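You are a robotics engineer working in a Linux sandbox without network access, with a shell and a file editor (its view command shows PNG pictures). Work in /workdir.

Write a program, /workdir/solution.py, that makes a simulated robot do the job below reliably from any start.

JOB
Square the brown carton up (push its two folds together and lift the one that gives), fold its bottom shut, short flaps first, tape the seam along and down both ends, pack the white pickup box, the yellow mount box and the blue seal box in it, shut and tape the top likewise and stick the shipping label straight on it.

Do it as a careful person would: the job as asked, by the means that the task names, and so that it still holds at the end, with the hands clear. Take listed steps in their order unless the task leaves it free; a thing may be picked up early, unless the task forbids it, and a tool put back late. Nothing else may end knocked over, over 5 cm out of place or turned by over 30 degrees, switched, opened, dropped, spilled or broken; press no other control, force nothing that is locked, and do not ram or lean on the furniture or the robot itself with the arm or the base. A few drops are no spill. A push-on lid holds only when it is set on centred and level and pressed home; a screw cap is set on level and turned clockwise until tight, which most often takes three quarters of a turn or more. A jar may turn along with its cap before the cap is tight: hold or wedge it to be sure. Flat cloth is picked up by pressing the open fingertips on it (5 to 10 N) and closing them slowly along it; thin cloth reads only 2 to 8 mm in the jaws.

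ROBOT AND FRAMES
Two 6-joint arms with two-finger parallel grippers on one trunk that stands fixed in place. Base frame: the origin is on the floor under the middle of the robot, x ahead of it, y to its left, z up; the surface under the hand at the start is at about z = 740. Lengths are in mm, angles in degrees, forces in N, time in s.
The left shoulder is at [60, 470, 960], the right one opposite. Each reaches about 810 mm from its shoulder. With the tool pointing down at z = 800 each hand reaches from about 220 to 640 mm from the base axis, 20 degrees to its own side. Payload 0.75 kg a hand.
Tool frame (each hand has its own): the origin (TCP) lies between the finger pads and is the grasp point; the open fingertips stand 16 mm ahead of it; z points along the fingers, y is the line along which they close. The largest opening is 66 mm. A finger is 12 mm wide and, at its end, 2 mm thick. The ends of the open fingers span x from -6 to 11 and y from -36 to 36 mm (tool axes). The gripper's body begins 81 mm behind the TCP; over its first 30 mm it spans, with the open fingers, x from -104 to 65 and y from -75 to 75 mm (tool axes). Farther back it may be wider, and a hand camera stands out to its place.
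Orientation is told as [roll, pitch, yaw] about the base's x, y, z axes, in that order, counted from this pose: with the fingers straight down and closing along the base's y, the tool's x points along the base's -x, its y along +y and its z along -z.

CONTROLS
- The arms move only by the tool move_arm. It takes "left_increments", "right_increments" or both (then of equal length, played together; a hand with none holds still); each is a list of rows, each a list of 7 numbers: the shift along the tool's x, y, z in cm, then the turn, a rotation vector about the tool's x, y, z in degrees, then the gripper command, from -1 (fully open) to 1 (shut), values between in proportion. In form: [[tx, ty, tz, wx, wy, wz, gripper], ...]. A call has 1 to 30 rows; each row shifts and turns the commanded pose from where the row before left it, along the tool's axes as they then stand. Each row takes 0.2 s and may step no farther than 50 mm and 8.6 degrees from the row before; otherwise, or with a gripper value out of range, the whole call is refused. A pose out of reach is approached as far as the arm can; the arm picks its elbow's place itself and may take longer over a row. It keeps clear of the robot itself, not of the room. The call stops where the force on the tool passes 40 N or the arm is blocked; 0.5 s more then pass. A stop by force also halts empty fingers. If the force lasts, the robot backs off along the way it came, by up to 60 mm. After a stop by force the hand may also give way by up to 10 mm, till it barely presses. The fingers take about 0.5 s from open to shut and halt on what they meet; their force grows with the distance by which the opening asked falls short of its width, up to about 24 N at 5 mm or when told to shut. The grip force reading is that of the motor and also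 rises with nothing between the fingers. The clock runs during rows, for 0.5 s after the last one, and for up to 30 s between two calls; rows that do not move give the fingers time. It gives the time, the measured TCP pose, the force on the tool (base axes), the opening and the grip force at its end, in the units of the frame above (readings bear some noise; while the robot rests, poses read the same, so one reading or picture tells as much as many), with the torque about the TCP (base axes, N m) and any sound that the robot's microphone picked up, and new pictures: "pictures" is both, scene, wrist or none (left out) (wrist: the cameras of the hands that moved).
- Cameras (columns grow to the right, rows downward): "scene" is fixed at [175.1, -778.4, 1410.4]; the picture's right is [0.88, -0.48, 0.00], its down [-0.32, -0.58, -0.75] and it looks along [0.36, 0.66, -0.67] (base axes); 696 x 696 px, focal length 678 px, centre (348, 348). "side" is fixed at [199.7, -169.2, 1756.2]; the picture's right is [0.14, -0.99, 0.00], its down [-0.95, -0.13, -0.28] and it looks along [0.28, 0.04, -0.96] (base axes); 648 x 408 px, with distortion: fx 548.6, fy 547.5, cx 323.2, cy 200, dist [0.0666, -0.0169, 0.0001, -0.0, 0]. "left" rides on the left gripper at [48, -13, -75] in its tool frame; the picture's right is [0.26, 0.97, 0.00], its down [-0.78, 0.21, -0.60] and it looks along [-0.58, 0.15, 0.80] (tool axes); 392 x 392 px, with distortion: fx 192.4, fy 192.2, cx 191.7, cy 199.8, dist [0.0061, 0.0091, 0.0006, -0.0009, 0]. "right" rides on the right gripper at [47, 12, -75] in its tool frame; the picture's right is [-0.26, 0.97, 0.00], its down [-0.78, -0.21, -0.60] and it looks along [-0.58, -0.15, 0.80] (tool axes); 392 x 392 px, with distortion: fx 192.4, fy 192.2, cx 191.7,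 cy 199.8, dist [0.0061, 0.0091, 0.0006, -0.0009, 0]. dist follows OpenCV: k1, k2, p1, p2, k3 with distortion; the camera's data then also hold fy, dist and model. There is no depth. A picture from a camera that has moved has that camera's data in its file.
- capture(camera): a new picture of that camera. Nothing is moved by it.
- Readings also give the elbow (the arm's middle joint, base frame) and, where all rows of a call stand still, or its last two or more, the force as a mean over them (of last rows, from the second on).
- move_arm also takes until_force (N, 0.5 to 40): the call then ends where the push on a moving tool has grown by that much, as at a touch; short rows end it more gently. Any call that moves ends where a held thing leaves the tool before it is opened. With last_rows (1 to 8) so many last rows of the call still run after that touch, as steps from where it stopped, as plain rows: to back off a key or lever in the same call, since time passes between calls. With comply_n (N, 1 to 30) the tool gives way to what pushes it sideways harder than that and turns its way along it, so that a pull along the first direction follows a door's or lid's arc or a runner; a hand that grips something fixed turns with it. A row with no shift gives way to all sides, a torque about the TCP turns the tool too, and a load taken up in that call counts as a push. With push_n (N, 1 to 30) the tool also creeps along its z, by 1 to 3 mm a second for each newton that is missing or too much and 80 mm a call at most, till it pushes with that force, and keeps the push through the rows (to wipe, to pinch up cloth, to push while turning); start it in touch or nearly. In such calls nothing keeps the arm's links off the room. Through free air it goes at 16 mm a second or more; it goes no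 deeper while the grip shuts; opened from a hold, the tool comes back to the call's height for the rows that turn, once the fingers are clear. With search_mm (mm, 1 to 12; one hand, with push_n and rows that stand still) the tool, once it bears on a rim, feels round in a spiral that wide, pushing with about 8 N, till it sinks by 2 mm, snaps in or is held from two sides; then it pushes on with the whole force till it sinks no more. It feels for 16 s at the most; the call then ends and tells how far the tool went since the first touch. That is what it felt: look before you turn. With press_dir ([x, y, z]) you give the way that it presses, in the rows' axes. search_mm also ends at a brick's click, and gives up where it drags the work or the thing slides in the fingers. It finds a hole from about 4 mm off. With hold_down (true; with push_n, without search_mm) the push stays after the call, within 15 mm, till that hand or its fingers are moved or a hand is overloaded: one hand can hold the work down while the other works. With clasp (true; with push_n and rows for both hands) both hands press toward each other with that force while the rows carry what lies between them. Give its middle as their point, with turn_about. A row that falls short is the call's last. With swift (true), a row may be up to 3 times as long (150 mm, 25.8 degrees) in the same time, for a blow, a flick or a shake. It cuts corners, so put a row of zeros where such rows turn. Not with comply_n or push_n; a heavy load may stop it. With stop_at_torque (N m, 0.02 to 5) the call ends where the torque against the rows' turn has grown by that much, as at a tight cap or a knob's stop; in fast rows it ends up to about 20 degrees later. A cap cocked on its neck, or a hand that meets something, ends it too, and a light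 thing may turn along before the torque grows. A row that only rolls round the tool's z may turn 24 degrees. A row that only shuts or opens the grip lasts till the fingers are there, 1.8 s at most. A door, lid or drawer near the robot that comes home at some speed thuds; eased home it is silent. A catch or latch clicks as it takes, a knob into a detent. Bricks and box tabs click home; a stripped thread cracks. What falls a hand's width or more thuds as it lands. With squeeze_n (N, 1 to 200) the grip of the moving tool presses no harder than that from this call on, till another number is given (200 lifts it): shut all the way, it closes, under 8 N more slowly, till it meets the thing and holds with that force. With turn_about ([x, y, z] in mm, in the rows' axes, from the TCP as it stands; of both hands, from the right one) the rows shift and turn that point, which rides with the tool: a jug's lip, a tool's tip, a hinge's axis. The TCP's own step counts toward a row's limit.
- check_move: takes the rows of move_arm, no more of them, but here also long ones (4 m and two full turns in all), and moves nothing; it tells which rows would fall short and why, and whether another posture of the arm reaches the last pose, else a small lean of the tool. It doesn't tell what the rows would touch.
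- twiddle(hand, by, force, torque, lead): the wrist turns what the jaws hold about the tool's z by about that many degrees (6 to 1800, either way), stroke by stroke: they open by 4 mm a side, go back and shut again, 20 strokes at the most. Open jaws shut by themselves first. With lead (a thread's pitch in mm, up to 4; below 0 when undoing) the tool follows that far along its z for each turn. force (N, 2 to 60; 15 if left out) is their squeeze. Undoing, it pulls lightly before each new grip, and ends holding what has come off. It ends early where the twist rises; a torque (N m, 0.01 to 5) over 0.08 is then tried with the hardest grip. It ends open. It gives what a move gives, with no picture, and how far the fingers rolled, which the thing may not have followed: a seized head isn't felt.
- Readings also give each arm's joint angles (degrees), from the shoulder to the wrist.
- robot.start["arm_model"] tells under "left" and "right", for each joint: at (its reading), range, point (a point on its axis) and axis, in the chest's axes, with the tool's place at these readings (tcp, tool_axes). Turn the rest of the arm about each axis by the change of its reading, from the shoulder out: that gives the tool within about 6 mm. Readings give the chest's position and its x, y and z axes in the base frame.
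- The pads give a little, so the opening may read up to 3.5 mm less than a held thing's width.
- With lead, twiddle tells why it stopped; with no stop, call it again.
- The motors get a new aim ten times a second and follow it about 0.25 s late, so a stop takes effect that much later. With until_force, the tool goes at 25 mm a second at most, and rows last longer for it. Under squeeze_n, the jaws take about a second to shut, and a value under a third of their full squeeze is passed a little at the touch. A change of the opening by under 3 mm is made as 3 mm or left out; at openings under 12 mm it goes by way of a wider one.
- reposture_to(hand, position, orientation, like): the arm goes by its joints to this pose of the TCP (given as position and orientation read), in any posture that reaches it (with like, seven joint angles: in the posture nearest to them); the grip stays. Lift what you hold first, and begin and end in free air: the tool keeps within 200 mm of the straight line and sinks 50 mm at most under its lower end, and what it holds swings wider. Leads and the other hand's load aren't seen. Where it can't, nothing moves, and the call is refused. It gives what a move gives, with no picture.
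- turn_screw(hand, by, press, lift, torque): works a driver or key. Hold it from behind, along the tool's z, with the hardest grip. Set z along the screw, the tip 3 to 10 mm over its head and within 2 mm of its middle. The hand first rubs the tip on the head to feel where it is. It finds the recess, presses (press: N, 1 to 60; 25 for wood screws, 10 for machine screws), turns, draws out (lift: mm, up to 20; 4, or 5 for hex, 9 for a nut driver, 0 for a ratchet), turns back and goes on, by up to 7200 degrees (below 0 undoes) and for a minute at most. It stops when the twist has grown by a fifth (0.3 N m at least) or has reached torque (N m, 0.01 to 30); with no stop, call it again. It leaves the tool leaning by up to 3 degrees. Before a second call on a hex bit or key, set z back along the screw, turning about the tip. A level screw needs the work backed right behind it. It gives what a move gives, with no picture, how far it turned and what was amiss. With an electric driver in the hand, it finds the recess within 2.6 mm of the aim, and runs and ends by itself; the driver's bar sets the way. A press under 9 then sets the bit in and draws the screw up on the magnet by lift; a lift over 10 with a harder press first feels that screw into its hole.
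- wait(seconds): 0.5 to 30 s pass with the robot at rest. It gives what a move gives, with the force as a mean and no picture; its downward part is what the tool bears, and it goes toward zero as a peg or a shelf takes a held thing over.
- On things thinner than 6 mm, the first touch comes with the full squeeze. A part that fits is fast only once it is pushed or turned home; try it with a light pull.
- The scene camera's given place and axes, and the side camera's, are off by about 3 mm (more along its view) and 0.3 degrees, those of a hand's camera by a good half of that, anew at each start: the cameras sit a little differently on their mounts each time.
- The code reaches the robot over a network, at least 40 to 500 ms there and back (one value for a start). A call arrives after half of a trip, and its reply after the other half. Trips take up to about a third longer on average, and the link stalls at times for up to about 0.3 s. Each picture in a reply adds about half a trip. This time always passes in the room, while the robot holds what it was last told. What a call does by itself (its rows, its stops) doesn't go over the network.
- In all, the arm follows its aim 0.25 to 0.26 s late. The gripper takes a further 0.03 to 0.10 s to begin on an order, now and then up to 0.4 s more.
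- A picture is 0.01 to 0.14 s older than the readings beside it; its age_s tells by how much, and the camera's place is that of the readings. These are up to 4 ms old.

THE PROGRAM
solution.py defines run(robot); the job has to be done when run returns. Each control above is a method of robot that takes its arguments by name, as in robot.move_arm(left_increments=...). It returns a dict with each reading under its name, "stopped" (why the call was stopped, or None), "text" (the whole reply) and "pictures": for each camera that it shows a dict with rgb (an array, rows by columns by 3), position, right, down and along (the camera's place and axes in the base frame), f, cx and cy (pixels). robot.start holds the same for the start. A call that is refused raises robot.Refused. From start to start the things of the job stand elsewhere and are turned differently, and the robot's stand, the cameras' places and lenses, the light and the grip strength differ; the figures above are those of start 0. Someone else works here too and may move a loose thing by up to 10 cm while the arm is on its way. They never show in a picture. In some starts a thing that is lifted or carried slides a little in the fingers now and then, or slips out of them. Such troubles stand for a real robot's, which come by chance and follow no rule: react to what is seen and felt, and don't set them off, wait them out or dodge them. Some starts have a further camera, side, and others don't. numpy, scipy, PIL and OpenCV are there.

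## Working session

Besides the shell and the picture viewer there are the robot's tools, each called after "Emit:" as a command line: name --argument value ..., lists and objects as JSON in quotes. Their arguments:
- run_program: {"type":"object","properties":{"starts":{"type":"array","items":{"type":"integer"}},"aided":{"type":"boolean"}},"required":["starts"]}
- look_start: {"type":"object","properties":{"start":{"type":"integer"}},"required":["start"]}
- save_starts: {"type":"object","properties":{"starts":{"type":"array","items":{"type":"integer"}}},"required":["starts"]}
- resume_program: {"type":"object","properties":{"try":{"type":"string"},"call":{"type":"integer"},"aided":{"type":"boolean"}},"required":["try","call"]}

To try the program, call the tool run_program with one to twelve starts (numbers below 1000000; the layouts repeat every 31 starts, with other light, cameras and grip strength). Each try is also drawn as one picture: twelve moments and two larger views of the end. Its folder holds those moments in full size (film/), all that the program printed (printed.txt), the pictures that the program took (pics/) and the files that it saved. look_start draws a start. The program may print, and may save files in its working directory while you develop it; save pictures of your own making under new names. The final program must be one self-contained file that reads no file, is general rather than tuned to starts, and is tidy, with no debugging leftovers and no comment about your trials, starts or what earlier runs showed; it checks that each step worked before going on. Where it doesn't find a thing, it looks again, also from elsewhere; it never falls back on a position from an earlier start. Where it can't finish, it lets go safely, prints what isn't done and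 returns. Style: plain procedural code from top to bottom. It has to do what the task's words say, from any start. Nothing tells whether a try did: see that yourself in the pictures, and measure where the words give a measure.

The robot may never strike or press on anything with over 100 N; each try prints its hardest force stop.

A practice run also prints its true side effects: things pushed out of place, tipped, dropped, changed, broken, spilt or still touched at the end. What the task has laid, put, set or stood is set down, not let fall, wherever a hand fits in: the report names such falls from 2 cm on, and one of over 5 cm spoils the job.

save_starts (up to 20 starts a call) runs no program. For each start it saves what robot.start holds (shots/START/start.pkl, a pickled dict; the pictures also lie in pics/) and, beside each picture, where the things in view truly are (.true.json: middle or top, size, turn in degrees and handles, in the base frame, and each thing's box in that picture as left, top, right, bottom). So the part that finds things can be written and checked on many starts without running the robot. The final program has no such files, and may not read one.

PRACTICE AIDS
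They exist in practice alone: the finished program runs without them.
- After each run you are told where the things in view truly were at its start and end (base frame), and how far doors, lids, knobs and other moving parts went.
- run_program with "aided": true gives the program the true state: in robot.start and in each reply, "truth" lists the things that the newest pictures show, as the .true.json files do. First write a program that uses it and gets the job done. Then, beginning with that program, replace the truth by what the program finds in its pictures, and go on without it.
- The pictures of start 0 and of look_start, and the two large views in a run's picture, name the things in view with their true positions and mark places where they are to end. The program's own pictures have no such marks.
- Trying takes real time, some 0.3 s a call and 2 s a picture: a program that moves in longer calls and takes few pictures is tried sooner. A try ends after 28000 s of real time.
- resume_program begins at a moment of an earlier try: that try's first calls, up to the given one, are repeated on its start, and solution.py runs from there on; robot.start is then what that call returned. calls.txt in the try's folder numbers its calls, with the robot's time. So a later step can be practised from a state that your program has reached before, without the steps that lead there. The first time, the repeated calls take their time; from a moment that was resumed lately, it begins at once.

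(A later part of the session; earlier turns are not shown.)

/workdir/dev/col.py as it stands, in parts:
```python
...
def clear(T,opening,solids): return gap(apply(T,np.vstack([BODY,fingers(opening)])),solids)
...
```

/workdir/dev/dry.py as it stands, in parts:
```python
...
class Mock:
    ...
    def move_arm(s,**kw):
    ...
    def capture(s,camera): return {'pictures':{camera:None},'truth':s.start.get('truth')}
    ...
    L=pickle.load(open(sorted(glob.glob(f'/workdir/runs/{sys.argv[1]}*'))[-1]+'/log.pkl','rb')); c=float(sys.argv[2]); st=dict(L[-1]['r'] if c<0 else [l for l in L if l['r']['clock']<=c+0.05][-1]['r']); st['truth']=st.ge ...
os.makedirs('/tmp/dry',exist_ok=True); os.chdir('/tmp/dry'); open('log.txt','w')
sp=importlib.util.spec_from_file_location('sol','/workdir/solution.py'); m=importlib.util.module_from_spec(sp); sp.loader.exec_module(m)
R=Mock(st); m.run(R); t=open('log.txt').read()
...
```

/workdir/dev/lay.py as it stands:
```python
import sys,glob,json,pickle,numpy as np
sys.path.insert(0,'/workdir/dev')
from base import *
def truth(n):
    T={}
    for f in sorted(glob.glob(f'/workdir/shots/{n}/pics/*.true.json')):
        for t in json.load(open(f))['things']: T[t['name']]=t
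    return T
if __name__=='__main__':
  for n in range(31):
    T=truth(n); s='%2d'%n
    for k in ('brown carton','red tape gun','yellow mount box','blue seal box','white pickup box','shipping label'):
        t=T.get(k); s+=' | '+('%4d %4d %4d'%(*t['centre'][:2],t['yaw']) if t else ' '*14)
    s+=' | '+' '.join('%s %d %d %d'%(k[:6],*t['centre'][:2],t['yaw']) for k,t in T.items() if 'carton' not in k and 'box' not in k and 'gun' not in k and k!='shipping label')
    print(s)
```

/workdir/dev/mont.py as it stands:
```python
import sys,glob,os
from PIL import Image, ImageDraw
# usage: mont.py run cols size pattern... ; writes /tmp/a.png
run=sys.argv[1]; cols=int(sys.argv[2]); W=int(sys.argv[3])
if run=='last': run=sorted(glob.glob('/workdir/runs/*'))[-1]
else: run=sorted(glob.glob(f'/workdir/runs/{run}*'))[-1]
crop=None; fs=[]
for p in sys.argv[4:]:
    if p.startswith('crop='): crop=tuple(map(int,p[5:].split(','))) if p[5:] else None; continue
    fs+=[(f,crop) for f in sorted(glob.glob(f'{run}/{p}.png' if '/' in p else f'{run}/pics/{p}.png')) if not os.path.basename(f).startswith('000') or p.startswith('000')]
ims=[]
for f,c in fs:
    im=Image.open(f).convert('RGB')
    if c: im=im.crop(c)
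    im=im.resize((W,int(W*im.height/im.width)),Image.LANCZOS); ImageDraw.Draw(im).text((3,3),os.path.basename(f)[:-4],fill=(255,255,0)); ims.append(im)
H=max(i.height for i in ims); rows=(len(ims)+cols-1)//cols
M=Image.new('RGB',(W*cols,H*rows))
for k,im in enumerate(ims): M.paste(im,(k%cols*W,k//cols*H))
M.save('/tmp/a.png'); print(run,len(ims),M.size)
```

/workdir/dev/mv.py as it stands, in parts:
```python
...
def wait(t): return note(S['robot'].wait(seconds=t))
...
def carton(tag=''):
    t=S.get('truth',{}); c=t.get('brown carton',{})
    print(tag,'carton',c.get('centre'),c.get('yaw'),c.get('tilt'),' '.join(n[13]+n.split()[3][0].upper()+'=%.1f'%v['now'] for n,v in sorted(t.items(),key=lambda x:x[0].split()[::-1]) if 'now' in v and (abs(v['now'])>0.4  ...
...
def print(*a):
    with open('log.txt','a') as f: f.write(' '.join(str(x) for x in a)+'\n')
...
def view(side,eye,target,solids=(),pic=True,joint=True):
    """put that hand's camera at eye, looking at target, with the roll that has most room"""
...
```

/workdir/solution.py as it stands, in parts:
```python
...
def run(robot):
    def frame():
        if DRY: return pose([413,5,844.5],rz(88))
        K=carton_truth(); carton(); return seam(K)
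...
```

View /tmp/a.png

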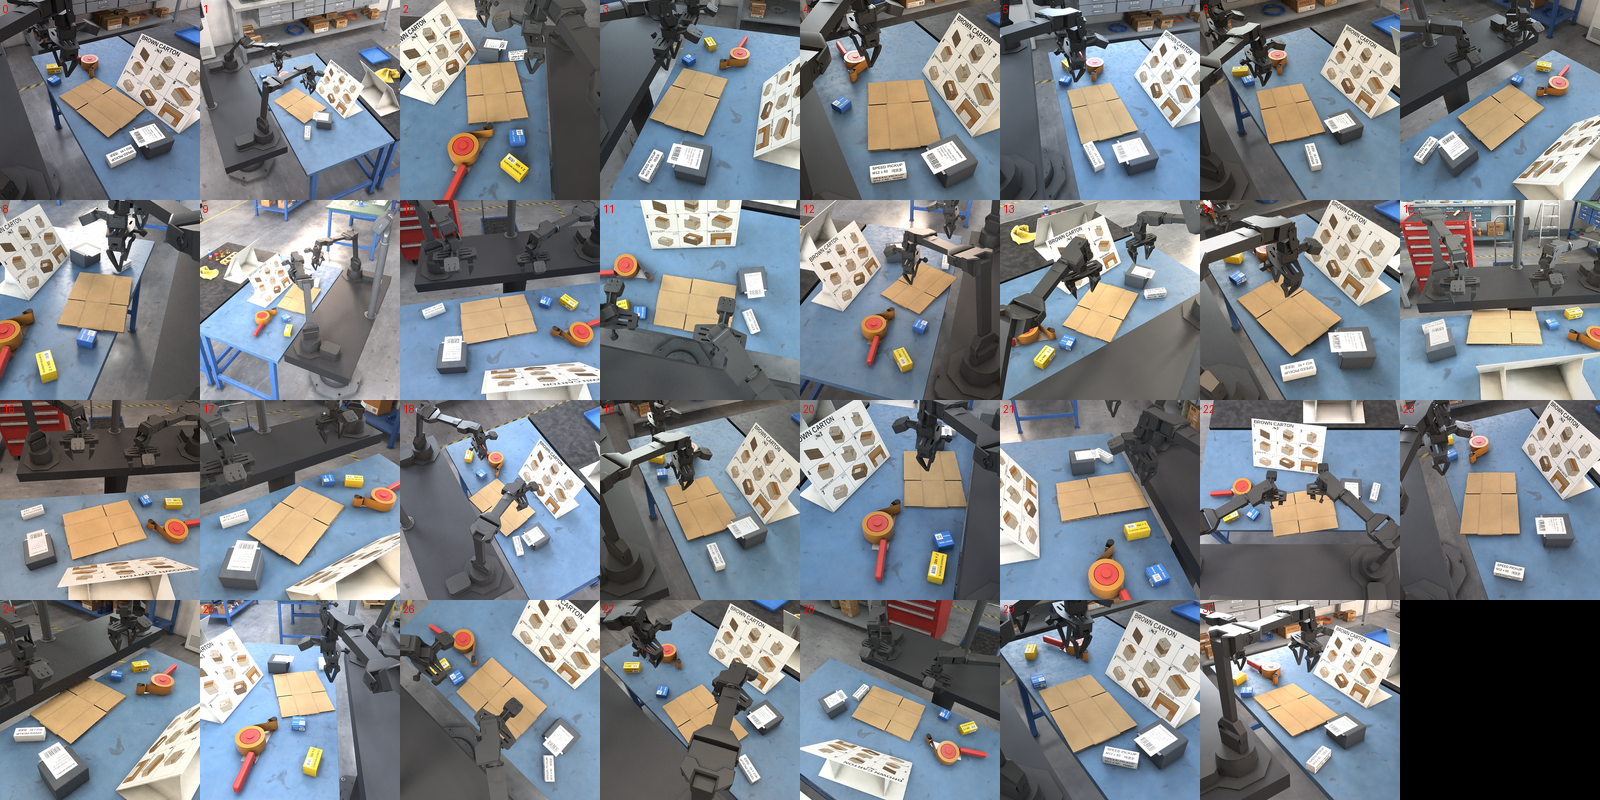

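```bash
mkdir -p /workdir/dev/p; cd /workdir/dev/p; python3 - <<'E'
import pickle,numpy as np
u=set()
for n in range(31):
    s=pickle.load(open(f'/workdir/shots/{n}/start.pkl','rb'))
    for c in ('left','right'):
        p=s['pictures'][c]; u.add((p['rgb'].shape,round(p['f']),round(p['cx']),round(p['cy']),p.get('model'),round(float(np.abs(p.get('dist',[0])).max()),2)))
print(sorted(u,key=str)[:12],len(u), {x[4] for x in u},{x[0] for x in u},min(x[1] for x in u),max(x[1] for x in u),max(x[5] for x in u))
E
cat > 0_geometry.py <<'E'
"""Erects a flat carton, tapes its bottom, packs three boxes, tapes its top and labels it.

Lengths are in mm, angles in degrees and forces in N. Poses are 4x4 matrices in the base frame.
Everything is found with the two hand cameras, after the arms have been calibrated on the flat carton.
"""
from itertools import product
from types import SimpleNamespace

import cv2
import numpy as np
from scipy.ndimage import gaussian_filter, map_coordinates
from scipy.optimize import least_squares
from scipy.spatial import cKDTree
from scipy.spatial.transform import Rotation


class Trouble(Exception):
    """A step did not work."""


# ---------------------------------------------------------------- geometry

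X, Y, Z = np.eye(3)


def sin(angle):
    return np.sin(np.radians(angle))


def cos(angle):
    return np.cos(np.radians(angle))


def wrap(angle, period=360):
    return (angle + period / 2) % period - period / 2


def bearing(vector):
    return np.degrees(np.arctan2(vector[1], vector[0]))


def norm(vector):
    return float(np.linalg.norm(vector))


def unit(vector):
    return np.asarray(vector, float) / norm(vector)


def rx(angle):
    c, s = cos(angle), sin(angle)
    return np.array([[1, 0, 0], [0, c, -s], [0, s, c]])


def ry(angle):
    c, s = cos(angle), sin(angle)
    return np.array([[c, 0, s], [0, 1, 0], [-s, 0, c]])


def rz(angle):
    c, s = cos(angle), sin(angle)
    return np.array([[c, -s, 0], [s, c, 0], [0, 0, 1]])


def rotation(vector):
    return cv2.Rodrigues(np.radians(np.asarray(vector, float)))[0]


def rotation_vector(matrix):
    return Rotation.from_matrix(matrix).as_rotvec(degrees=True)


def axes(z, y):
    """The orientation with this z axis whose y axis is nearest to y."""
    z = unit(z)
    y = unit(y - z * np.dot(y, z))
    return np.column_stack([np.cross(y, z), y, z])


def pose(position=(0, 0, 0), orientation=np.eye(3)):
    matrix = np.eye(4)
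    matrix[:3, :3], matrix[:3, 3] = orientation, position
    return matrix


def turned(orientation, about=(0, 0, 0)):
    return pose(about - orientation @ about, orientation)


def inverse(frame):
    return pose(-frame[:3, :3].T @ frame[:3, 3], frame[:3, :3].T)


def shifted(frame, shift):
    return pose(frame[:3, 3] + shift, frame[:3, :3])


def apply(frame, points):
    return np.asarray(points, float) @ frame[:3, :3].T + frame[:3, 3]


def blend(a, b, share):
    turn = rotation_vector(a[:3, :3].T @ b[:3, :3])
    return pose(a[:3, 3] + (b[:3, 3] - a[:3, 3]) * share, a[:3, :3] @ rotation(turn * share))


def shares(count):
    return np.arange(1, count + 1) / count


# A solid is a cuboid, given as the pose of its middle and its half sizes.
CORNERS = np.array(list(product((-1, 1), repeat=3)), float)
EDGES = np.array([(a, b) for a in range(8) for b in range(a) if np.abs(CORNERS[a] - CORNERS[b]).sum() == 2])


def cuboid(low, high, frame=np.eye(4)):
    return frame @ pose(np.add(low, high) / 2), np.abs(np.subtract(high, low)) / 2


def placed(frame, solids):
    return [(frame @ middle, half) for middle, half in solids]


def corners(solids):
    return np.array([apply(middle, CORNERS * half) for middle, half in solids])


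def wire(solids, spacing):
    """Points along the edges of the solids."""
    return np.vstack([np.linspace(box[a], box[b], int(norm(box[a] - box[b]) / spacing) + 2)
                      for box in corners(solids) for a, b in EDGES])


def gap(points, solids):
    """The least distance of the points from the solids; below zero where one is inside."""
    least = 999.0
    for middle, half in solids:
        out = np.abs((points - middle[:3, 3]) @ middle[:3, :3]) - half
        least = min(least, (np.linalg.norm(np.maximum(out, 0), axis=1) + np.minimum(out.max(1), 0)).min())
    return least


# ---------------------------------------------------------------- the arms' build

LEFT, RIGHT = SIDES = ("left", "right")
OTHER = {LEFT: RIGHT, RIGHT: LEFT}
SIGN = {LEFT: -1, RIGHT: 1}
SHOULDER = {LEFT: np.array([60.0, 470, 960]), RIGHT: np.array([60.0, -470, 960])}
UPPER_ARM, FOREARM, HAND = np.array([60.0, 0, 300]), 300.0, 199.7
REACH = norm(UPPER_ARM) + FOREARM
LIMITS = np.array([[-175, 175], [-104, 70], [2, 178], [-175, 175], [-105, 126], [-175, 175]], float)
STIFFNESS = np.array([70, 230, 350, 55, 200, 10.0])  # N m per radian
TOOL_AXES = np.array([[0, 0, 1.0], [0, 1, 0], [-1, 0, 0]])
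DOWN = np.diag([-1.0, 1, -1])
OPEN = 66.0

# Points of the hand, in the tool's frame.
TIP, PAD, TIP_EDGE = np.array([3.5, 0, 16]), np.array([3.5, 0, 10]), np.array([9.5, 0, 16])
HAND_BODY = np.vstack([
    wire([cuboid((-43, -75, -102), (27, 75, -81)), cuboid((36, -24, -95), (62, 24, -68)),
          cuboid((-123, -33, -137), (-60, 33, -93))], 10),
    wire([cuboid((-45, -32, -170), (28, 32, -102)), cuboid((-28, -28, -225), (28, 28, -170))], 28)])
FINGER = np.vstack([np.vstack([np.linspace(tip, (x, y, -50), 10), np.linspace((x, y, -58), (x, y, -74), 3)])
                    for tip, x, y in (((-2.5, 0, 16), -33, 0), ((9.5, 0, 16), 26, 0),
                                      ((-2.5, 2, 16), -33, 27), ((9.5, 2, 16), 26, 27))])


def hand_points(opening):
    finger = FINGER + Y * opening / 2
    return np.vstack([HAND_BODY, finger, finger * (1, -1, 1)])


def chain(side, joints):
    """The tool's pose, and a point on each joint's axis with that axis."""
    s = SIGN[side]
    waist = rz(s * joints[0])
    upper = waist @ ry(joints[1])
    fore = upper @ ry(joints[2] - 90)
    rolled = fore @ rx(s * joints[3])
    bent = rolled @ ry(joints[4])
    elbow = SHOULDER[side] + upper @ UPPER_ARM
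    wrist = elbow + FOREARM * fore[:, 0]
    tool = pose(wrist + HAND * bent[:, 0], bent @ rx(s * joints[5]) @ TOOL_AXES)
    points = np.array([SHOULDER[side], SHOULDER[side], elbow, wrist, wrist, wrist])
    return tool, points, np.array([s * Z, waist[:, 1], waist[:, 1], s * fore[:, 0], rolled[:, 1], s * bent[:, 0]])


def tool_pose(side, joints):
    return chain(side, joints)[0]


def joints_for(side, tool, near=None):
    """The joint angles for a tool pose, or None where it is too far away."""
    s = SIGN[side]
    wrist = apply(tool, -HAND * Z) - SHOULDER[side]
    out, span, upper = norm(wrist[:2]), norm(wrist), norm(UPPER_ARM)
    if span > REACH - 0.5:
        return None
    inner = np.degrees(np.arccos(min(1, (upper ** 2 + span ** 2 - FOREARM ** 2) / (2 * upper * span))))
    rise = bearing((out, wrist[2])) + inner
    shoulder = bearing(UPPER_ARM[::2]) - rise
    pitch = -bearing((out - upper * cos(rise), wrist[2] - upper * sin(rise)))
    m = (rz(bearing(wrist)) @ ry(pitch)).T @ tool[:3, :3] @ TOOL_AXES.T
    bend, roll, spin = np.degrees(np.arccos(np.clip(m[0, 0], -1, 1))), bearing((-m[2, 0], m[1, 0])), bearing(m[0, :0:-1])
    both = [np.array([s * bearing(wrist), shoulder, pitch + 90 - shoulder,
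                      s * wrap(roll + flip), way * bend, s * wrap(spin + flip)]) for flip, way in ((0, 1), (180, -1))]
    if near is None:
        return both[0] if abs(both[0][3]) < 125 else both[1]
    return min((near + wrap(joints - near) for joints in both), key=lambda joints: np.abs(joints - near).sum())


def margin(joints):
    """How far the joints are from their limits."""
    return -99.0 if joints is None else np.minimum(joints - LIMITS[:, 0], LIMITS[:, 1] - joints).min()


def aimed(point, z, y, at=TIP):
    """The tool pose with these z and y axes that puts the hand's point `at` on `point`."""
    orientation = axes(z, y)
    return pose(point - orientation @ at, orientation)


def leaning(point, tilt, towards, roll=0, at=TIP):
    """The tool pose that points `tilt` off straight down, at the bearing `towards`, with `at` on `point`."""
    orientation = rz(towards) @ ry(-tilt) @ DOWN @ rz(roll)
    return pose(point - orientation @ at, orientation)


def eased(side, tool, spare=12):
    """The pose, leant towards the shoulder about the fingertips as far as the reach needs."""
    tip = apply(tool, TIP)
    hinge = np.cross(unit((tip - SHOULDER[side]) * (1, 1, 0)), Z)
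    for angle in range(0, 64, 3):
        leant = turned(rotation(hinge * angle), tip) @ tool
        if norm(apply(leant, -HAND * Z) - SHOULDER[side]) < REACH - spare:
            return leant
    return tool

E
cd /workdir/dev; python3 - <<'E'
import numpy as np, base, timeit
ns={}; exec(open('p/0_geometry.py').read(),ns)
rng=np.random.default_rng(0); e=0
for i in range(300):
    q=np.array([rng.uniform(-60,90),rng.uniform(-40,50),rng.uniform(30,140),rng.uniform(-120,120),rng.uniform(5,110),rng.uniform(-170,170)])
    for s in ('left','right'):
        T=ns['tool_pose'](s,q); e=max(e,np.abs(T-base.fk(s,q)).max()); a=ns['joints_for'](s,T); b=base.ik(s,T); e=max(e,np.abs(a-b).max())
print(e,len(ns['HAND_BODY']),timeit.timeit(lambda:ns['tool_pose'](s,q),number=1000),timeit.timeit(lambda:ns['joints_for'](s,T,q),number=1000))
E
```

```text
[((392, 392, 3), 192, 192, 200, 'radial', 0.01)] 1 {'radial'} {(392, 392, 3)} 192 192 0.01
4.547473508864641e-13 356 0.03925461699873267 0.0526836569988518
```

```bash
cd /workdir/dev/p; cat > 1_motion.py <<'E'

# ---------------------------------------------------------------- moving the arms

TABLE = 740.0
FIXTURES = [cuboid((-420, -700, 735), (178, 700, 835)), cuboid((-500, -1500, 640), (1500, 1500, TABLE))]
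REST = np.array([5.0, -15, 85, 0, 100, 5])

# What is known of the arms and of the things on the table; run() fills these in.
world = SimpleNamespace(robot=None)
arms = {}
things = {}


def say(text):
    print(text, flush=True)


def take_readings(reply):
    for side, arm in arms.items():
        if side + "_position" in reply:
            turn = Rotation.from_euler("xyz", reply[side + "_orientation"], degrees=True).as_matrix()
            coarse = np.delete(reply[side + "_joint angles"], 2)
            fine = joints_for(side, pose(reply[side + "_position"], turn @ DOWN), coarse)
            arm.read = fine if fine is not None and np.abs(fine - coarse).max() < 1.5 else coarse
            arm.opening, arm.force = reply[side + "_opening"], np.array(reply[side + "_force"])
    return reply


def joints_now(side):
    return arms[side].read + arms[side].offset


def joints_aimed(side):
    return arms[side].sent + arms[side].offset


def tool_now(side):
    return tool_pose(side, joints_now(side))


def tool_aimed(side):
    return tool_pose(side, joints_aimed(side))


def rows_for(side, poses):
    """The rows of move_arm that lead through the poses, and the joint angles that they end with."""
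    arm, rows = arms[side], []
    joints = arm.sent
    for goal in poses:
        before, joints = joints, joints_for(side, goal, joints + arm.offset)
        if joints is None or margin(joints - arm.offset) < 0:
            raise Trouble(f"the {side} hand cannot reach {np.round(goal[:3, 3])}")
        joints = joints - arm.offset
        step = inverse(tool_pose(side, before)) @ tool_pose(side, joints)
        rows.append([float(v) for v in (*step[:3, 3] / 10, *rotation_vector(step[:3, :3]), 1 - 2 * arm.jaws / OPEN)])
    return rows, joints


def apart(a, b, step, turn):
    return max(norm(b[:3, 3] - a[:3, 3]) / step, norm(rotation_vector(a[:3, :3].T @ b[:3, :3])) / turn)


def move(*stages, step=30, turn=7, pause=0, **options):
    """Moves through the stages, each a pose for one hand or both, and gives what was heard on the way."""
    last, path, heard = {side: tool_aimed(side) for side in stages[0]}, [], ""
    for stage in stages:
        count = int(max(apart(last[side], stage[side], step, turn) for side in last)) + 1
        path += [{side: blend(last[side], stage[side], share) for side in last} for share in shares(count)]
        last = stage
    path += [last] * pause
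    for first in range(0, len(path), 30):
        plans = {side: rows_for(side, [stage[side] for stage in path[first:first + 30]]) for side in last}
        reply = take_readings(world.robot.move_arm(**{side + "_increments": plans[side][0] for side in last}, **options))
        heard += str(reply.get("heard") or "")
        stopped = reply["stopped"] or next((key for key in reply if "out of reach" in key), None)
        for side in last:
            arms[side].sent = arms[side].read.copy() if stopped else plans[side][1]
        if stopped and "held thing" in stopped and all(arms[side].load is None for side in last):
            done = min(range(first, min(first + 30, len(path))),
                       key=lambda i: sum(apart(tool_now(side), path[i][side], step, turn) for side in last))
            return heard + move(*path[min(done + 1, len(path) - 1):], step=step + 1, turn=turn + 0.1, **options)
        if stopped:
            raise Trouble(stopped)
    return heard


def settle(goals, within=1.5, tries=2):
    """Takes out the sag and the friction by which the soft arms fall short of their aim."""
    for _ in range(tries):
        better = {}
        for side, goal in goals.items():
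            joints = joints_for(side, goal, joints_now(side))
            if norm(goal[:3, 3] - tool_now(side)[:3, 3]) > within and joints is not None:
                better[side] = tool_pose(side, joints_aimed(side) + joints - joints_now(side))
        if better:
            move(better)


def go(*stages, **options):
    move(*stages, **options)
    settle(stages[-1])


def pushing(side, tool, force, at=TIP):
    """The aim that makes the soft arm push with this force at the hand's point `at` when it stands at `tool`."""
    joints = joints_for(side, tool, joints_aimed(side))
    if joints is None:
        raise Trouble(f"the {side} hand cannot reach {np.round(tool[:3, 3])}")
    _, points, spindles = chain(side, joints)
    torques = np.cross(spindles, apply(tool, at) - points) @ force / 1000
    return tool_pose(side, joints + np.degrees(torques / STIFFNESS))


def jaws(sides, opening, squeeze=200):
    for side in sides:
        arms[side].jaws = float(np.clip(opening, 0, OPEN))
    move({side: tool_aimed(side) for side in sides}, pause=2, squeeze_n=squeeze)


def raised(goals, height):
    return {side: shifted(goal, height * Z) for side, goal in goals.items()}


def withdraw(sides, shift):
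    move({side: eased(side, shifted(tool_aimed(side), shift), 2) for side in sides})


def obstacles(but=()):
    return FIXTURES + [solid for name, thing in things.items() if name not in but and thing.frame is not None
                       for solid in placed(thing.frame, thing.solids)]


def arm_points(side, joints):
    """Points of the hand with its load, and points along the middle of the arm's links."""
    tool, points, _ = chain(side, joints)
    hand = hand_points(max(arms[side].opening, arms[side].jaws))
    if arms[side].load is not None:
        hand = np.vstack([hand, arms[side].load])
    return apply(tool, hand), np.vstack([np.linspace(points[2], points[3], 12), np.linspace(points[1], points[2], 8)])


def clearance(side, postures, solids, other=None):
    """The least room that the arm has in these postures, from the solids and from the other arm."""
    hand, links = (np.vstack(part) for part in zip(*(arm_points(side, joints) for joints in postures)))
    far_hand, far_links = map(cKDTree, arm_points(OTHER[side], joints_now(OTHER[side]) if other is None else other))
    room = [gap(hand, solids), gap(links, solids) - 30]
    for tree, points, thickness in ((far_hand, hand, 0), (far_hand, links, 30), (far_links, hand, 30), (far_links, links, 60)):
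        room.append(tree.query(points, distance_upper_bound=thickness + 60)[0].min() - thickness)
    return min(room)


def between(a, b):
    return [a + (b - a) * share for share in shares(int(np.abs(b - a).max() / 4.5) + 1)]


def travel(side, goal, but=(), want=25):
    """Takes a hand to a pose, or to a posture, by a way that keeps clear of everything known."""
    start, end = joints_aimed(side), goal if goal.ndim == 1 else joints_for(side, goal)
    if margin(end) < 0:
        raise Trouble(f"the {side} hand cannot reach {np.round(goal[:3, 3])}")
    solids = obstacles(but)
    want = min(want, clearance(side, [start, end], solids) - 2)

    def retreats(joints):
        tool = tool_pose(side, joints)
        back = unit((SHOULDER[side] - tool[:3, 3]) * (1, 1, 0))
        shifts = (60 * Z, 140 * Z, 90 * (back + Z), 200 * back + 130 * Z, 100 * back + 240 * Z, -70 * tool[:3, 2])
        vias = [joints_for(side, eased(side, shifted(tool, shift)), joints) for shift in shifts]
        return [[]] + [[via] for via in vias if margin(via) > 6]

    routes = [[start, *a, *middle, *b, end] for a in retreats(start) for b in retreats(end) for middle in ([], [REST])]
    known, best, most = {}, None, -999
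    for route in sorted(routes, key=lambda r: np.abs(np.diff(r, axis=0)).max(1).sum()):
        room = 999
        for a, b in zip(route, route[1:]):
            if room > most:
                key = a.tobytes() + b.tobytes()
                if key not in known:
                    known[key] = clearance(side, between(a, b), solids)
                room = min(room, known[key])
        if room > most:
            best, most = route, room
        if most >= want:
            break
    if most < min(want, 4):
        raise Trouble(f"the {side} hand finds no free way")
    move(*({side: tool_pose(side, joints)} for a, b in zip(best, best[1:]) for joints in between(a, b)), step=46, turn=8.2)


def rest(*sides):
    for side in sides:
        if np.abs(joints_aimed(side) - REST).max() > 8:
            travel(side, REST)


def wake(robot):
    world.robot = robot
    things.clear()
    for side in SIDES:
        arms[side] = SimpleNamespace(offset=np.zeros(6), load=None, jaws=OPEN)
    take_readings(robot.start)
    for side, arm in arms.items():
        arm.sent = arm.read.copy()
        arm.lens = arm.mount = inverse(tool_now(side)) @ camera_in(robot.start["pictures"][side])

E
cat > 2_vision.py <<'E'

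# ---------------------------------------------------------------- seeing

SHADE = cuboid((-7, -1, -20), (11, 4, 17)), cuboid((-21, -1, -50), (20, 20, -20)), cuboid((-34, -1, -62), (31, 28, -50))


def camera_in(picture):
    return pose(picture["position"], np.column_stack([picture[axis] for axis in ("right", "down", "along")]))


def camera_of(view):
    return tool_pose(view.side, view.read + arms[view.side].offset) @ arms[view.side].mount


def project(view, camera, points):
    """Column, row and depth of the points in the view's picture."""
    local = (points - camera[:3, 3]) @ camera[:3, :3]
    return local[..., :2] / np.maximum(local[..., 2:], 1) * view.focal + view.centre, local[..., 2]


def paint(image, view, camera, bodies, scale=1):
    """Fills in the picture of each convex body, given by its corners."""
    for body in bodies:
        pixels, depth = project(view, camera, body)
        if (depth > 6).sum() > 2:
            pixels = np.clip((pixels[depth > 6] + 0.5) * scale - 0.5, -3000, 3000)
            cv2.fillConvexPoly(image, cv2.convexHull(np.round(pixels * 8).astype(np.int32)), 1, shift=3)
    return image


def snapshot(side):
    picture = world.robot.capture(camera=side)["pictures"][side]
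    arm = arms[side]
    focal, centre = np.array([picture["f"], picture.get("fy", picture["f"])]), np.array([picture["cx"], picture["cy"]]) - 0.5
    matrix = np.array([[focal[0], 0, centre[0]], [0, focal[1], centre[1]], [0, 0, 1]])
    rgb = cv2.undistort(np.ascontiguousarray(picture["rgb"]), matrix, np.asarray(picture.get("dist", np.zeros(5)), float))
    read = joints_for(side, camera_in(picture) @ inverse(arm.lens), arm.read)
    return SimpleNamespace(side=side, read=arm.read.copy() if read is None else read, rgb=rgb, focal=focal, centre=centre,
                           opening=arm.opening, other=(arms[OTHER[side]].read.copy(), arms[OTHER[side]].opening))


def gaze(target, tilt, towards, roll, distance):
    """The tool pose that has the target in the part of the picture that the fingers leave free."""
    return leaning(target, tilt, towards, roll, at=np.array([15, 0, distance]))


def view_from(side, goal):
    travel(side, goal)
    take_readings(world.robot.wait(seconds=0.5))
    return snapshot(side)

E
cat > 3_survey.py <<'E'

# ---------------------------------------------------------------- surveying the table

def survey():
    """Pictures of the whole table within reach, by both hands."""
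    views = []
    for side in SIDES:
        rest(OTHER[side])
        for x, y, tilt, roll in ((330, 500, 0, 0), (560, 450, 22, 0), (560, 130, 25, 0), (360, 170, 8, -35)):
            target = np.array([x, -SIGN[side] * y, TABLE])
            views.append(view_from(side, gaze(target, tilt, -0, SIGN[side] * roll, 350)))
    return views


def calibration_views(side, target, count=7):
    """Pictures of the target from postures that differ as much as they can."""
    rest(OTHER[side])
    solids, choice = obstacles(), []
    for tilt, turn, roll, distance in product((5, 25, 45), range(-60, 61, 30), range(-135, 181, 45), (190, 280)):
        joints = joints_for(side, gaze(target, tilt, bearing(target - SHOULDER[side]) + turn, roll, distance))
        if margin(joints) > 12 and joints[2] > 25 and joints[4] > 20 and clearance(side, [joints], solids) > 50:
            choice.append(joints)
    weight, chosen = np.array([3, 3, 2, 1.2, 1.2, 0.6]), [np.median(choice, axis=0)]
    for _ in range(count):
        chosen.append(max(choice, key=lambda joints: min(norm((joints - other) * weight) for other in chosen)))
    return [view_from(side, joints) for joints in sorted(chosen[1:], key=lambda joints: joints[5])]

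E
cd ..; cat > build.sh <<'E'
#!/bin/bash
cd /workdir/dev; cat p/*.py > prog.py; python3 -m pyflakes prog.py 2>/dev/null || python3 -m py_compile prog.py
E
chmod +x build.sh; ./build.sh; python3 -c "import pyflakes" 
```

```text
Traceback (most recent call last):
  File "<string>", line 1, in <module>
    import pyflakes
ModuleNotFoundError: No module named 'pyflakes'
```

```bash
cd /workdir/dev; cat > undef.py <<'E'
import ast,builtins,sys,symtable
src=open('/workdir/dev/prog.py').read(); top=symtable.symtable(src,'prog','exec')
G={s.get_name() for s in top.get_symbols() if s.is_assigned() or s.is_imported() or s.is_namespace()}|set(dir(builtins)); used=set()
def walk(t):
    for s in t.get_symbols():
        if s.is_referenced() and (s.is_global() or t is top):
            used.add(s.get_name())
            if s.get_name() not in G: print('undefined',s.get_name(),'in',t.get_name())
    for c in t.get_children(): walk(c)
walk(top)
names=[n.name for n in ast.parse(src).body if isinstance(n,ast.FunctionDef)]
d={n for n in names if names.count(n)>1}
if d: print('twice',d)
if len(sys.argv)>1: print('unused',sorted(G-set(dir(builtins))-used)); print('long',[i+1 for i,l in enumerate(src.split('\n')) if len(l)>125])
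E
cat > build.sh <<'E'
#!/bin/bash
cd /workdir/dev; cat p/*.py > prog.py; python3 undef.py $1
E
cat > h.py <<'E'
# dev harness: taps the robot, logs, keeps views and truth
import sys,os,pickle,time,traceback,copy,glob,numpy as np
sys.path.insert(0,'/workdir/dev')
import prog as P
np.set_printoptions(suppress=True,precision=1,linewidth=200)
D=dict(calls=0,truth={},views=[],log=[],clock=0.,tag='')
def log(*a):
    with open('log.txt','a') as f: f.write('%4d %6.1f '%(D['calls'],D['clock'])+' '.join(str(x) for x in a)+'\n')
P.say=log
class Tap:
    def __init__(s,r): s.r=r; s.start=r.start; s.Refused=r.Refused; s.see(r.start)
    def see(s,r):
        D['clock']=r.get('clock',D['clock']); D['last']={t['name']:t for t in r.get('truth') or []}; D['truth'].update(D['last'])
    def __getattr__(s,n):
        def f(**k):
            r=getattr(s.r,n)(**k); D['calls']+=1; s.see(r)
            D['log'].append((D['calls'],n,{a:b for a,b in r.items() if a not in('pictures','text')}))
            if r.get('stopped'): log('STOP',r['stopped'][:100])
            if r.get('heard'): log('heard',r['heard'])
            return r
        return f
_snap=P.snapshot
def snapshot(side,*a,**k):
    v=_snap(side,*a,**k); v.truth=D['last']; v.tag=D['tag']; v.call=D['calls']; D['views'].append(v); return v
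P.snapshot=snapshot
def save(): pickle.dump(dict(views=D['views'],truth=D['truth'],log=D['log'],arms=P.arms,things=P.things),open('data.pkl','wb'))
def guard(f):
    def run(robot):
        t=time.time()
        try: f(Tap(robot))
        except Exception as e:
            tb=traceback.extract_tb(sys.exc_info()[2]); log('ERROR',[(x.name,x.lineno) for x in tb[1:]],repr(e))
        log('end, real %.0f s'%(time.time()-t)); save()
    return run
E
cat > mock.py <<'E'
import sys,os,glob,json,importlib.util,pickle,numpy as np
sys.path.insert(0,'/workdir/dev')
from scipy.spatial.transform import Rotation as Rot
import prog as P, lay
class Mock:
    class Refused(Exception): pass
    def __init__(s,n):
        s.start=pickle.load(open(f'/workdir/shots/{n}/start.pkl','rb')); s.start['truth']=list(lay.truth(n).values()); s.t=0
        s.q={k:np.delete(s.start[k+'_joint angles'],2) for k in P.SIDES}; s.o={k:66. for k in P.SIDES}
        s.T={k:P.pose(s.start[k+'_position'],Rot.from_euler('xyz',s.start[k+'_orientation'],degrees=True).as_matrix()@P.DOWN) for k in P.SIDES}
        s.lens={k:P.inverse(s.T[k])@P.camera_in(s.start['pictures'][k]) for k in P.SIDES}; s.watch=None
    def rep(s):
        r={'stopped':None,'clock':s.t}
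        for k in P.SIDES:
            q=s.q[k]; r.update({k+'_position':list(s.T[k][:3,3]),k+'_orientation':list(Rot.from_matrix(s.T[k][:3,:3]@P.DOWN).as_euler('xyz',degrees=True)),k+'_joint angles':[q[0],q[1],0,*q[2:]],k+'_force':[0,0,0],k+'_opening':s.o[k]})
        return r
    def move_arm(s,**kw):
        n=max(len(kw.get(k+'_increments') or []) for k in P.SIDES)
        for i in range(n):
            for k in P.SIDES:
                for row in (kw.get(k+'_increments') or [])[i:i+1]:
                    assert np.linalg.norm(row[:3])<=5.001 and np.linalg.norm(row[3:6])<=8.6 and abs(row[6])<=1,row
                    s.T[k]=s.T[k]@P.pose(np.array(row[:3])*10,P.rotation(row[3:6])); s.q[k]=P.joints_for(k,s.T[k],s.q[k]); s.o[k]=33*(1-row[6])
            if s.watch: s.watch(s)
        s.t+=0.8+0.2*n; return s.rep()
    def capture(s,camera):
        p=dict(s.start['pictures'][camera]); C=s.T[camera]@s.lens[camera]; p.update(position=C[:3,3],right=C[:3,0],down=C[:3,1],along=C[:3,2]); return {'pictures':{camera:p}}
    def wait(s,seconds): s.t+=seconds; return s.rep()
if __name__=='__main__':
    os.makedirs('/tmp/dry',exist_ok=True); os.chdir('/tmp/dry'); open('log.txt','w')
    sp=importlib.util.spec_from_file_location('sol','/workdir/solution.py'); m=importlib.util.module_from_spec(sp); sp.loader.exec_module(m)
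    for n in sys.argv[1:]: m.run(Mock(int(n)))
    print(open('log.txt').read()[-1500:])
E
./build.sh; cat > ../solution.py <<'E'
import sys; sys.path.insert(0,'/workdir/dev')
from h import *
@guard
def run(robot):
    P.wake(robot)
    P.things['unknown']=P.SimpleNamespace(frame=np.eye(4),solids=[P.cuboid((0,-900,700),(900,900,830)),P.cuboid((590,-900,700),(900,900,1010))])
    D['tag']='survey'; P.survey()
    T=D['truth']; c=np.mean([T[k]['centre'] for k in T if k.startswith('brown carton') and 'centre' in T[k]],axis=0)
    D['tag']='cal'
    for s in P.SIDES: P.calibration_views(s,c)
    P.things['unknown'].solids=[P.cuboid((0,-900,700),(900,900,815)),P.cuboid((650,-900,700),(900,900,1010))]
    for s,name in (('right','white pickup box'),('right','shipping label'),('left','yellow mount box'),('left','blue seal box'),('left','red tape gun')):
        D['tag']=name; P.rest(P.OTHER[s]); t=T.get(name)
        if not t: continue
        p=np.array([*t['centre'][:2],t['foot_top_z'][1]]); b=P.bearing(p-P.SHOULDER[s]); a=b+P.wrap(t['yaw']+90*('label' in name)-b,180)
        P.view_from(s,P.eased(s,P.leaning(p+[0,0,170 if 'gun' in name else 100],0,a))@P.pose([0,0,0]))
E
python3 mock.py 9 21; cat > /tmp/cov.py <<'E'
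import sys; sys.path.insert(0,'/workdir/dev')
import pickle,numpy as np,cv2,prog as P
d=pickle.load(open('/tmp/dry/data.pkl','rb')); P.arms.update(d['arms'])
xs,ys=np.arange(150,850,25),np.arange(700,-751,-25); G=np.array([[x,y,760] for x in xs for y in ys],float); n=np.zeros(len(G),int)
for v in d['views'][:8]:
    C=P.camera_of(v); T=P.tool_pose(v.side,v.read); m=np.zeros((392,392),np.uint8)
    B=P.corners(P.placed(P.pose([0,33,0]),P.SHADE)); P.paint(m,v,C,[P.apply(T,b*[1,s,1]) for b in B for s in(1,-1)])
    px,z=P.project(v,C,G); ok=(z>10)&(px>3).all(1)&(px<388).all(1); j=np.clip(px,0,391).astype(int); n+=ok&(m[j[:,1],j[:,0]]==0)
for x,r in list(zip(xs,n.reshape(len(xs),-1)))[::-1]: print(x,''.join(map(str,r)))
E
python3 /tmp/cov.py
```

```text
  92  165.5 end, real 1 s
 184  156.7 end, real 1 s

825 12223334322333432222333333332333333332222243332244332221111
800 11223333442233433222333333343433333332223243323443332221112
775 22333444444323423343444454532454555544432243234444443332222
750 22333444444432433444555555532455555554442222344444433332223
725 22333444444443223444555555442455555554433223444444433332333
700 33333444444444432344555555444445555544432344444444433333332
675 33333344444444433244555554444445555554323344444444433333322
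650 23333344444444333224555554444444555554223334444444333332222
625 22333344444444333225555544444444555553223334444444333322221
600 22233334444443333323555544444444455553233334444444333222221
575 22222334444443333333455444444444455533333333444443322222211
550 12222234444443333333344444444444444333333333444443222222111
525 12222222444433333333333344444444443333333333444442222222111
500 12222222344433333322233222444442223322233333444332222222111
475 12222222334433333333332222222222223333333333443322222222112
450 22222222333233333333332211112111123333333333323322222222221
425 22222221122223333333221111111111111223333332222211222222111
400 12211111122222332222211111210121111222222322222211111121111
375 11111111122222222222211112222222111222222222222111111111111
350 11111111111222222222211222222222221122222222221111111111111
325 11111111111111222222212222222222222122222221111111111111111
300 11111111111111111222222222222222222221221111111111111111111
275 11111111111111100001222222222222222211000111111111111111111
250 11111111111100000000002222222222221000000000011111111111111
225 11111111000000000000000112222222100000000000000001111111111
200 11110000000000000000000001112111000000000000000000000111111
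175 00000000000000000000000000100000000000000000000000000000011
150 00000000000000000000000000000000000000000000000000000000000
```

```bash
cd /workdir/dev; sed -i 's/for x, y, tilt, roll in .*/for x, y, tilt, roll in ((240, 520, -10, 0), (420, 500, 8, 20), (460, 150, 15, 0), (250, 220, -8, -20)):/; s/gaze(target, tilt, -0, /gaze(target, tilt, 0, /' p/3_survey.py; ./build.sh; python3 mock.py 21; python3 /tmp/cov.py | awk 'NR%2==0'
```

```text
  89  145.3 end, real 1 s

800 22222222211222222222333333332333333332222222221222222222222
750 22222222211112122222323333332333333232222222111122222222222
700 22222222211111122333222333322233332233322211111122222222222
650 43333333332121333344333334432344333344333331212333333333333
600 34433333332232133334333333444443333343333322322333333343332
550 33444333333332233333333333344433333333333322333333344433221
500 22244444443422223333233333334333333323333222243444444322210
450 12233444444433233222223333322333333222223223344444433222111
400 12223333444334222222322222112112222232322224334433332222111
350 22222333333333333333321110010100111233333333333333322222222
300 22222233222223222222122222222222222122222222222233322222222
250 22222222222222222222112222222222221112222222222222122222222
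200 22211112222222222111111222222222211111112222222221111121111
150 11111111100000000000111112222222111110000000000111111111111
```

Emit:
run_program --starts '[21,9]' --aided true

```text
start 21: the program ran to its end; ended at 161 s after 90 calls; force stops 0; side effects: none; picture: runs/068_start21/film.png
truly, at the start (base frame, mm): brown carton middle [449.0, -217.0, 742.0], turned -179.0 degrees; white pickup box middle [295.0, -518.0, 757.0], turned -58.0 degrees; brown carton inside top [448.0, -173.0, 818.0], turned -179.0 degrees; yellow mount box middle [284.0, 25.0, 760.0], turned 2.0 degrees; blue seal box middle [277.0, 211.0, 755.0], turned 98.0 degrees; shipping label middle [390.0, -450.0, 815.0], turned -90.0 degrees; brown carton back bottom flap middle [297.0, -132.0, 751.0], turned to 0.0 degrees (shut 90.0, open 0.0); brown carton right bottom flap middle [262.0, -137.0, 744.0], turned to -0.0 degrees (shut 90.0, open 0.0); brown carton back wall middle [299.0, -221.0, 751.0], turned to 178.0 degrees (shut 90.0, open 0.0); brown carton front bottom flap middle [447.0, -129.0, 742.0], turned to 0.0 degrees (shut 90.0, open 0.0); brown carton back top flap middle [301.0, -310.0, 751.0], turned to 0.0 degrees (shut 90.0, open 0.0); label feeder middle [416.0, -450.0, 777.0], turned -90.0 degrees; brown carton left bottom flap middle [482.0, -132.0, 748.0], turned to 0.0 degrees (shut 90.0, open 0.0); red tape gun middle [424.0, 231.0, 769.0], turned -80.0 degrees; brown carton front top flap middle [451.0, -306.0, 742.0], turned to 0.0 degrees (shut 90.0, open 0.0); brown carton left wall middle [484.0, -217.0, 748.0], turned to 2.0 degrees (shut 90.0, open 0.0)
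truly, at the end (base frame, mm): brown carton middle [449.0, -217.0, 742.0], turned -179.0 degrees; white pickup box middle [295.0, -518.0, 757.0], turned -58.0 degrees; brown carton inside top [448.0, -173.0, 818.0], turned -179.0 degrees; yellow mount box middle [284.0, 25.0, 760.0], turned 2.0 degrees; blue seal box middle [277.0, 211.0, 755.0], turned 98.0 degrees; shipping label middle [390.0, -450.0, 815.0], turned -90.0 degrees; red tape gun middle [424.0, 231.0, 769.0], turned -80.0 degrees; label feeder middle [416.0, -450.0, 777.0], turned -90.0 degrees; brown carton front bottom flap middle [447.0, -129.0, 742.0], turned to 0.0 degrees (shut 90.0, open 0.0); brown carton left bottom flap middle [482.0, -132.0, 748.0], turned to 0.0 degrees (shut 90.0, open 0.0); brown carton back top flap middle [301.0, -310.0, 751.0], turned to 0.0 degrees (shut 90.0, open 0.0); brown carton back bottom flap middle [297.0, -132.0, 751.0], turned to 0.0 degrees (shut 90.0, open 0.0)
truly, parts that move: brown carton back bottom flap turns from 90 (shut) to 0 (open) degrees: 0 at the start, 0 to 0 on the way, 0 at the end; brown carton right bottom flap turns from 90 (shut) to 0 (open) degrees: -0 at the start, -0 to -0 on the way, -0 at the end; brown carton back wall turns from 90 (shut) to 0 (open) degrees: 178 at the start, 178 to 178 on the way, 178 at the end; brown carton front bottom flap turns from 90 (shut) to 0 (open) degrees: 0 at the start, 0 to 0 on the way, 0 at the end; brown carton back top flap turns from 90 (shut) to 0 (open) degrees: 0 at the start, 0 to 0 on the way, 0 at the end; brown carton left bottom flap turns from 90 (shut) to 0 (open) degrees: 0 at the start, 0 to 0 on the way, 0 at the end; brown carton front top flap turns from 90 (shut) to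 0 (open) degrees: 0 at the start, 0 to 0 on the way, 0 at the end; brown carton left wall turns from 90 (shut) to 0 (open) degrees: 2 at the start, 2 to 2 on the way, 2 at the end

start 9: the program ran to its end; ended at 176 s after 92 calls; force stops 0; side effects: none; picture: runs/068_start9/film.png
truly, at the start (base frame, mm): brown carton middle [402.0, -1.0, 742.0], turned -88.0 degrees; white pickup box middle [359.0, -340.0, 757.0], turned -74.0 degrees; brown carton inside top [358.0, -3.0, 818.0], turned -88.0 degrees; yellow mount box middle [294.0, 331.0, 760.0], turned 106.0 degrees; blue seal box middle [379.0, 214.0, 755.0], turned -120.0 degrees; shipping label middle [485.0, -380.0, 815.0], turned -99.0 degrees; brown carton left bottom flap middle [316.0, 30.0, 748.0], turned to 0.0 degrees (shut 90.0, open 0.0); brown carton left wall middle [401.0, 34.0, 748.0], turned to 2.0 degrees (shut 90.0, open 0.0); brown carton front bottom flap middle [313.0, -5.0, 742.0], turned to 0.0 degrees (shut 90.0, open 0.0); brown carton back bottom flap middle [320.0, -155.0, 751.0], turned to 0.0 degrees (shut 90.0, open 0.0); brown carton left top flap middle [486.0, 37.0, 748.0], turned to 0.0 degrees (shut 90.0, open 0.0); brown carton back wall middle [408.0, -151.0, 751.0], turned to 178.0 degrees (shut 90.0, open 0.0); brown carton front top flap middle [491.0, 2.0, 742.0], turned to 0.0 degrees (shut 90.0, open 0.0); brown carton back top flap middle [497.0, -148.0, 751.0], turned to 0.0 degrees (shut 90.0, open 0.0); red tape gun middle [516.0, 339.0, 769.0], turned -82.0 degrees; leaflet middle [675.0, -55.0, 873.0], turned -94.0 degrees
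truly, at the end (base frame, mm): brown carton middle [402.0, -1.0, 742.0], turned -88.0 degrees; white pickup box middle [359.0, -340.0, 757.0], turned -74.0 degrees; brown carton inside top [358.0, -3.0, 818.0], turned -88.0 degrees; yellow mount box middle [294.0, 331.0, 760.0], turned 106.0 degrees; blue seal box middle [379.0, 214.0, 755.0], turned -120.0 degrees; shipping label middle [485.0, -380.0, 815.0], turned -99.0 degrees; red tape gun middle [516.0, 339.0, 769.0], turned -82.0 degrees; brown carton left top flap middle [486.0, 37.0, 748.0], turned to 0.0 degrees (shut 90.0, open 0.0); brown carton left wall middle [401.0, 34.0, 748.0], turned to 2.0 degrees (shut 90.0, open 0.0); brown carton front top flap middle [491.0, 2.0, 742.0], turned to 0.0 degrees (shut 90.0, open 0.0); label feeder middle [511.0, -384.0, 777.0], turned -99.0 degrees; brown carton left bottom flap middle [316.0, 30.0, 748.0], turned to 0.0 degrees (shut 90.0, open 0.0)
truly, parts that move: brown carton left bottom flap turns from 90 (shut) to 0 (open) degrees: 0 at the start, 0 to 0 on the way, 0 at the end; brown carton left wall turns from 90 (shut) to 0 (open) degrees: 2 at the start, 2 to 2 on the way, 2 at the end; brown carton front bottom flap turns from 90 (shut) to 0 (open) degrees: 0 at the start, 0 to 0 on the way, 0 at the end; brown carton back bottom flap turns from 90 (shut) to 0 (open) degrees: 0 at the start, 0 to 0 on the way, 0 at the end; brown carton left top flap turns from 90 (shut) to 0 (open) degrees: 0 at the start, 0 to 0 on the way, 0 at the end; brown carton back wall turns from 90 (shut) to 0 (open) degrees: 178 at the start, 178 to 178 on the way, 178 at the end; brown carton front top flap turns from 90 (shut) to 0 (open) degrees: 0 at the start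, 0 to 0 on the way, 0 at the end; brown carton back top flap turns from 90 (shut) to 0 (open) degrees: 0 at the start, 0 to 0 on the way, 0 at the end
```

```bash
cd /workdir; tail -3 runs/068_start*/log.txt; ls runs/068_start9/pics | head -50 | tr '\n' ' '
python3 dev/mont.py 068_start9 7 224 '*left' '*right'
```

```text
000_left.json 000_left.png 000_right.json 000_right.png 000_scene.json 000_scene.png 000_side.json 000_side.png 005_left.json 005_left.png 008_left.json 008_left.png 012_left.json 012_left.png 015_left.json 015_left.png 020_right.json 020_right.png 024_right.json 024_right.png 027_right.json 027_right.png 031_right.json 031_right.png 037_left.json 037_left.png 041_left.json 041_left.png 045_left.json 045_left.png 051_left.json 051_left.png 055_left.json 055_left.png 059_left.json 059_left.png 063_left.json 063_left.png 071_right.json 071_right.png 075_right.json 075_right.png 078_right.json 078_right.png 084_right.json 084_right.png 088_right.json 088_right.png 091_right.json 091_right.png /workdir/runs/068_start9 27 (1568, 896)tail: option used in invalid context -- 3
```

View /tmp/a.png

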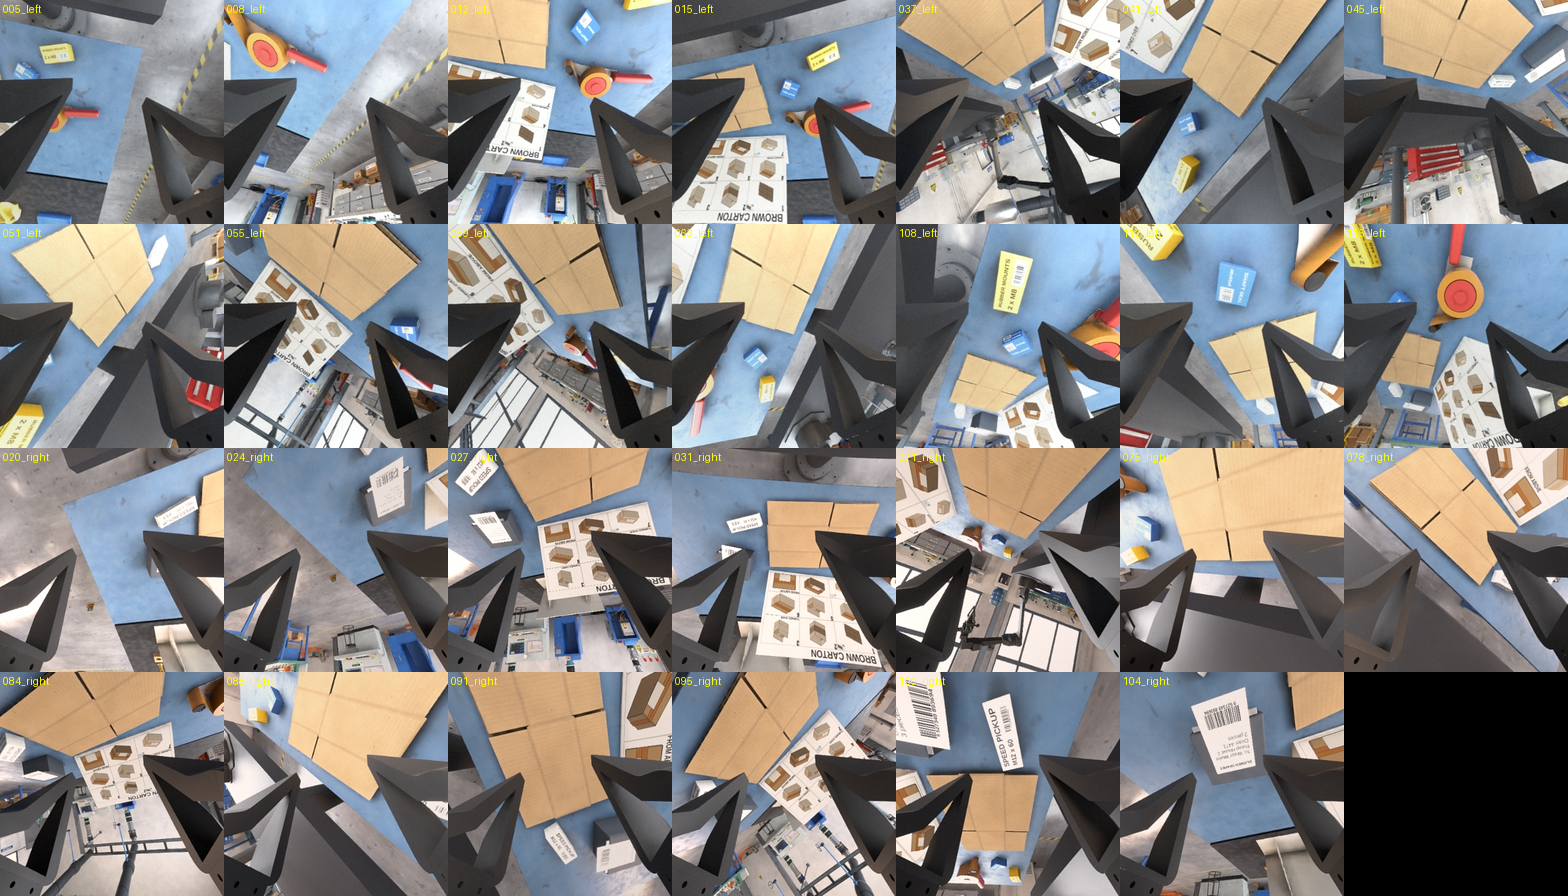

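```bash
cd /workdir; for d in runs/068*; do tail -n2 $d/log.txt; stat -c '%y' $d/solution.py $d/film.png; done
```

```text
  90  160.7 end, real 129 s
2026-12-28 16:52:42.560729253 +0000
1970-01-01 00:00:00.000000000 +0000
  92  176.3 end, real 138 s
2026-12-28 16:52:43.985442409 +0000
1970-01-01 00:00:00.000000000 +0000
```

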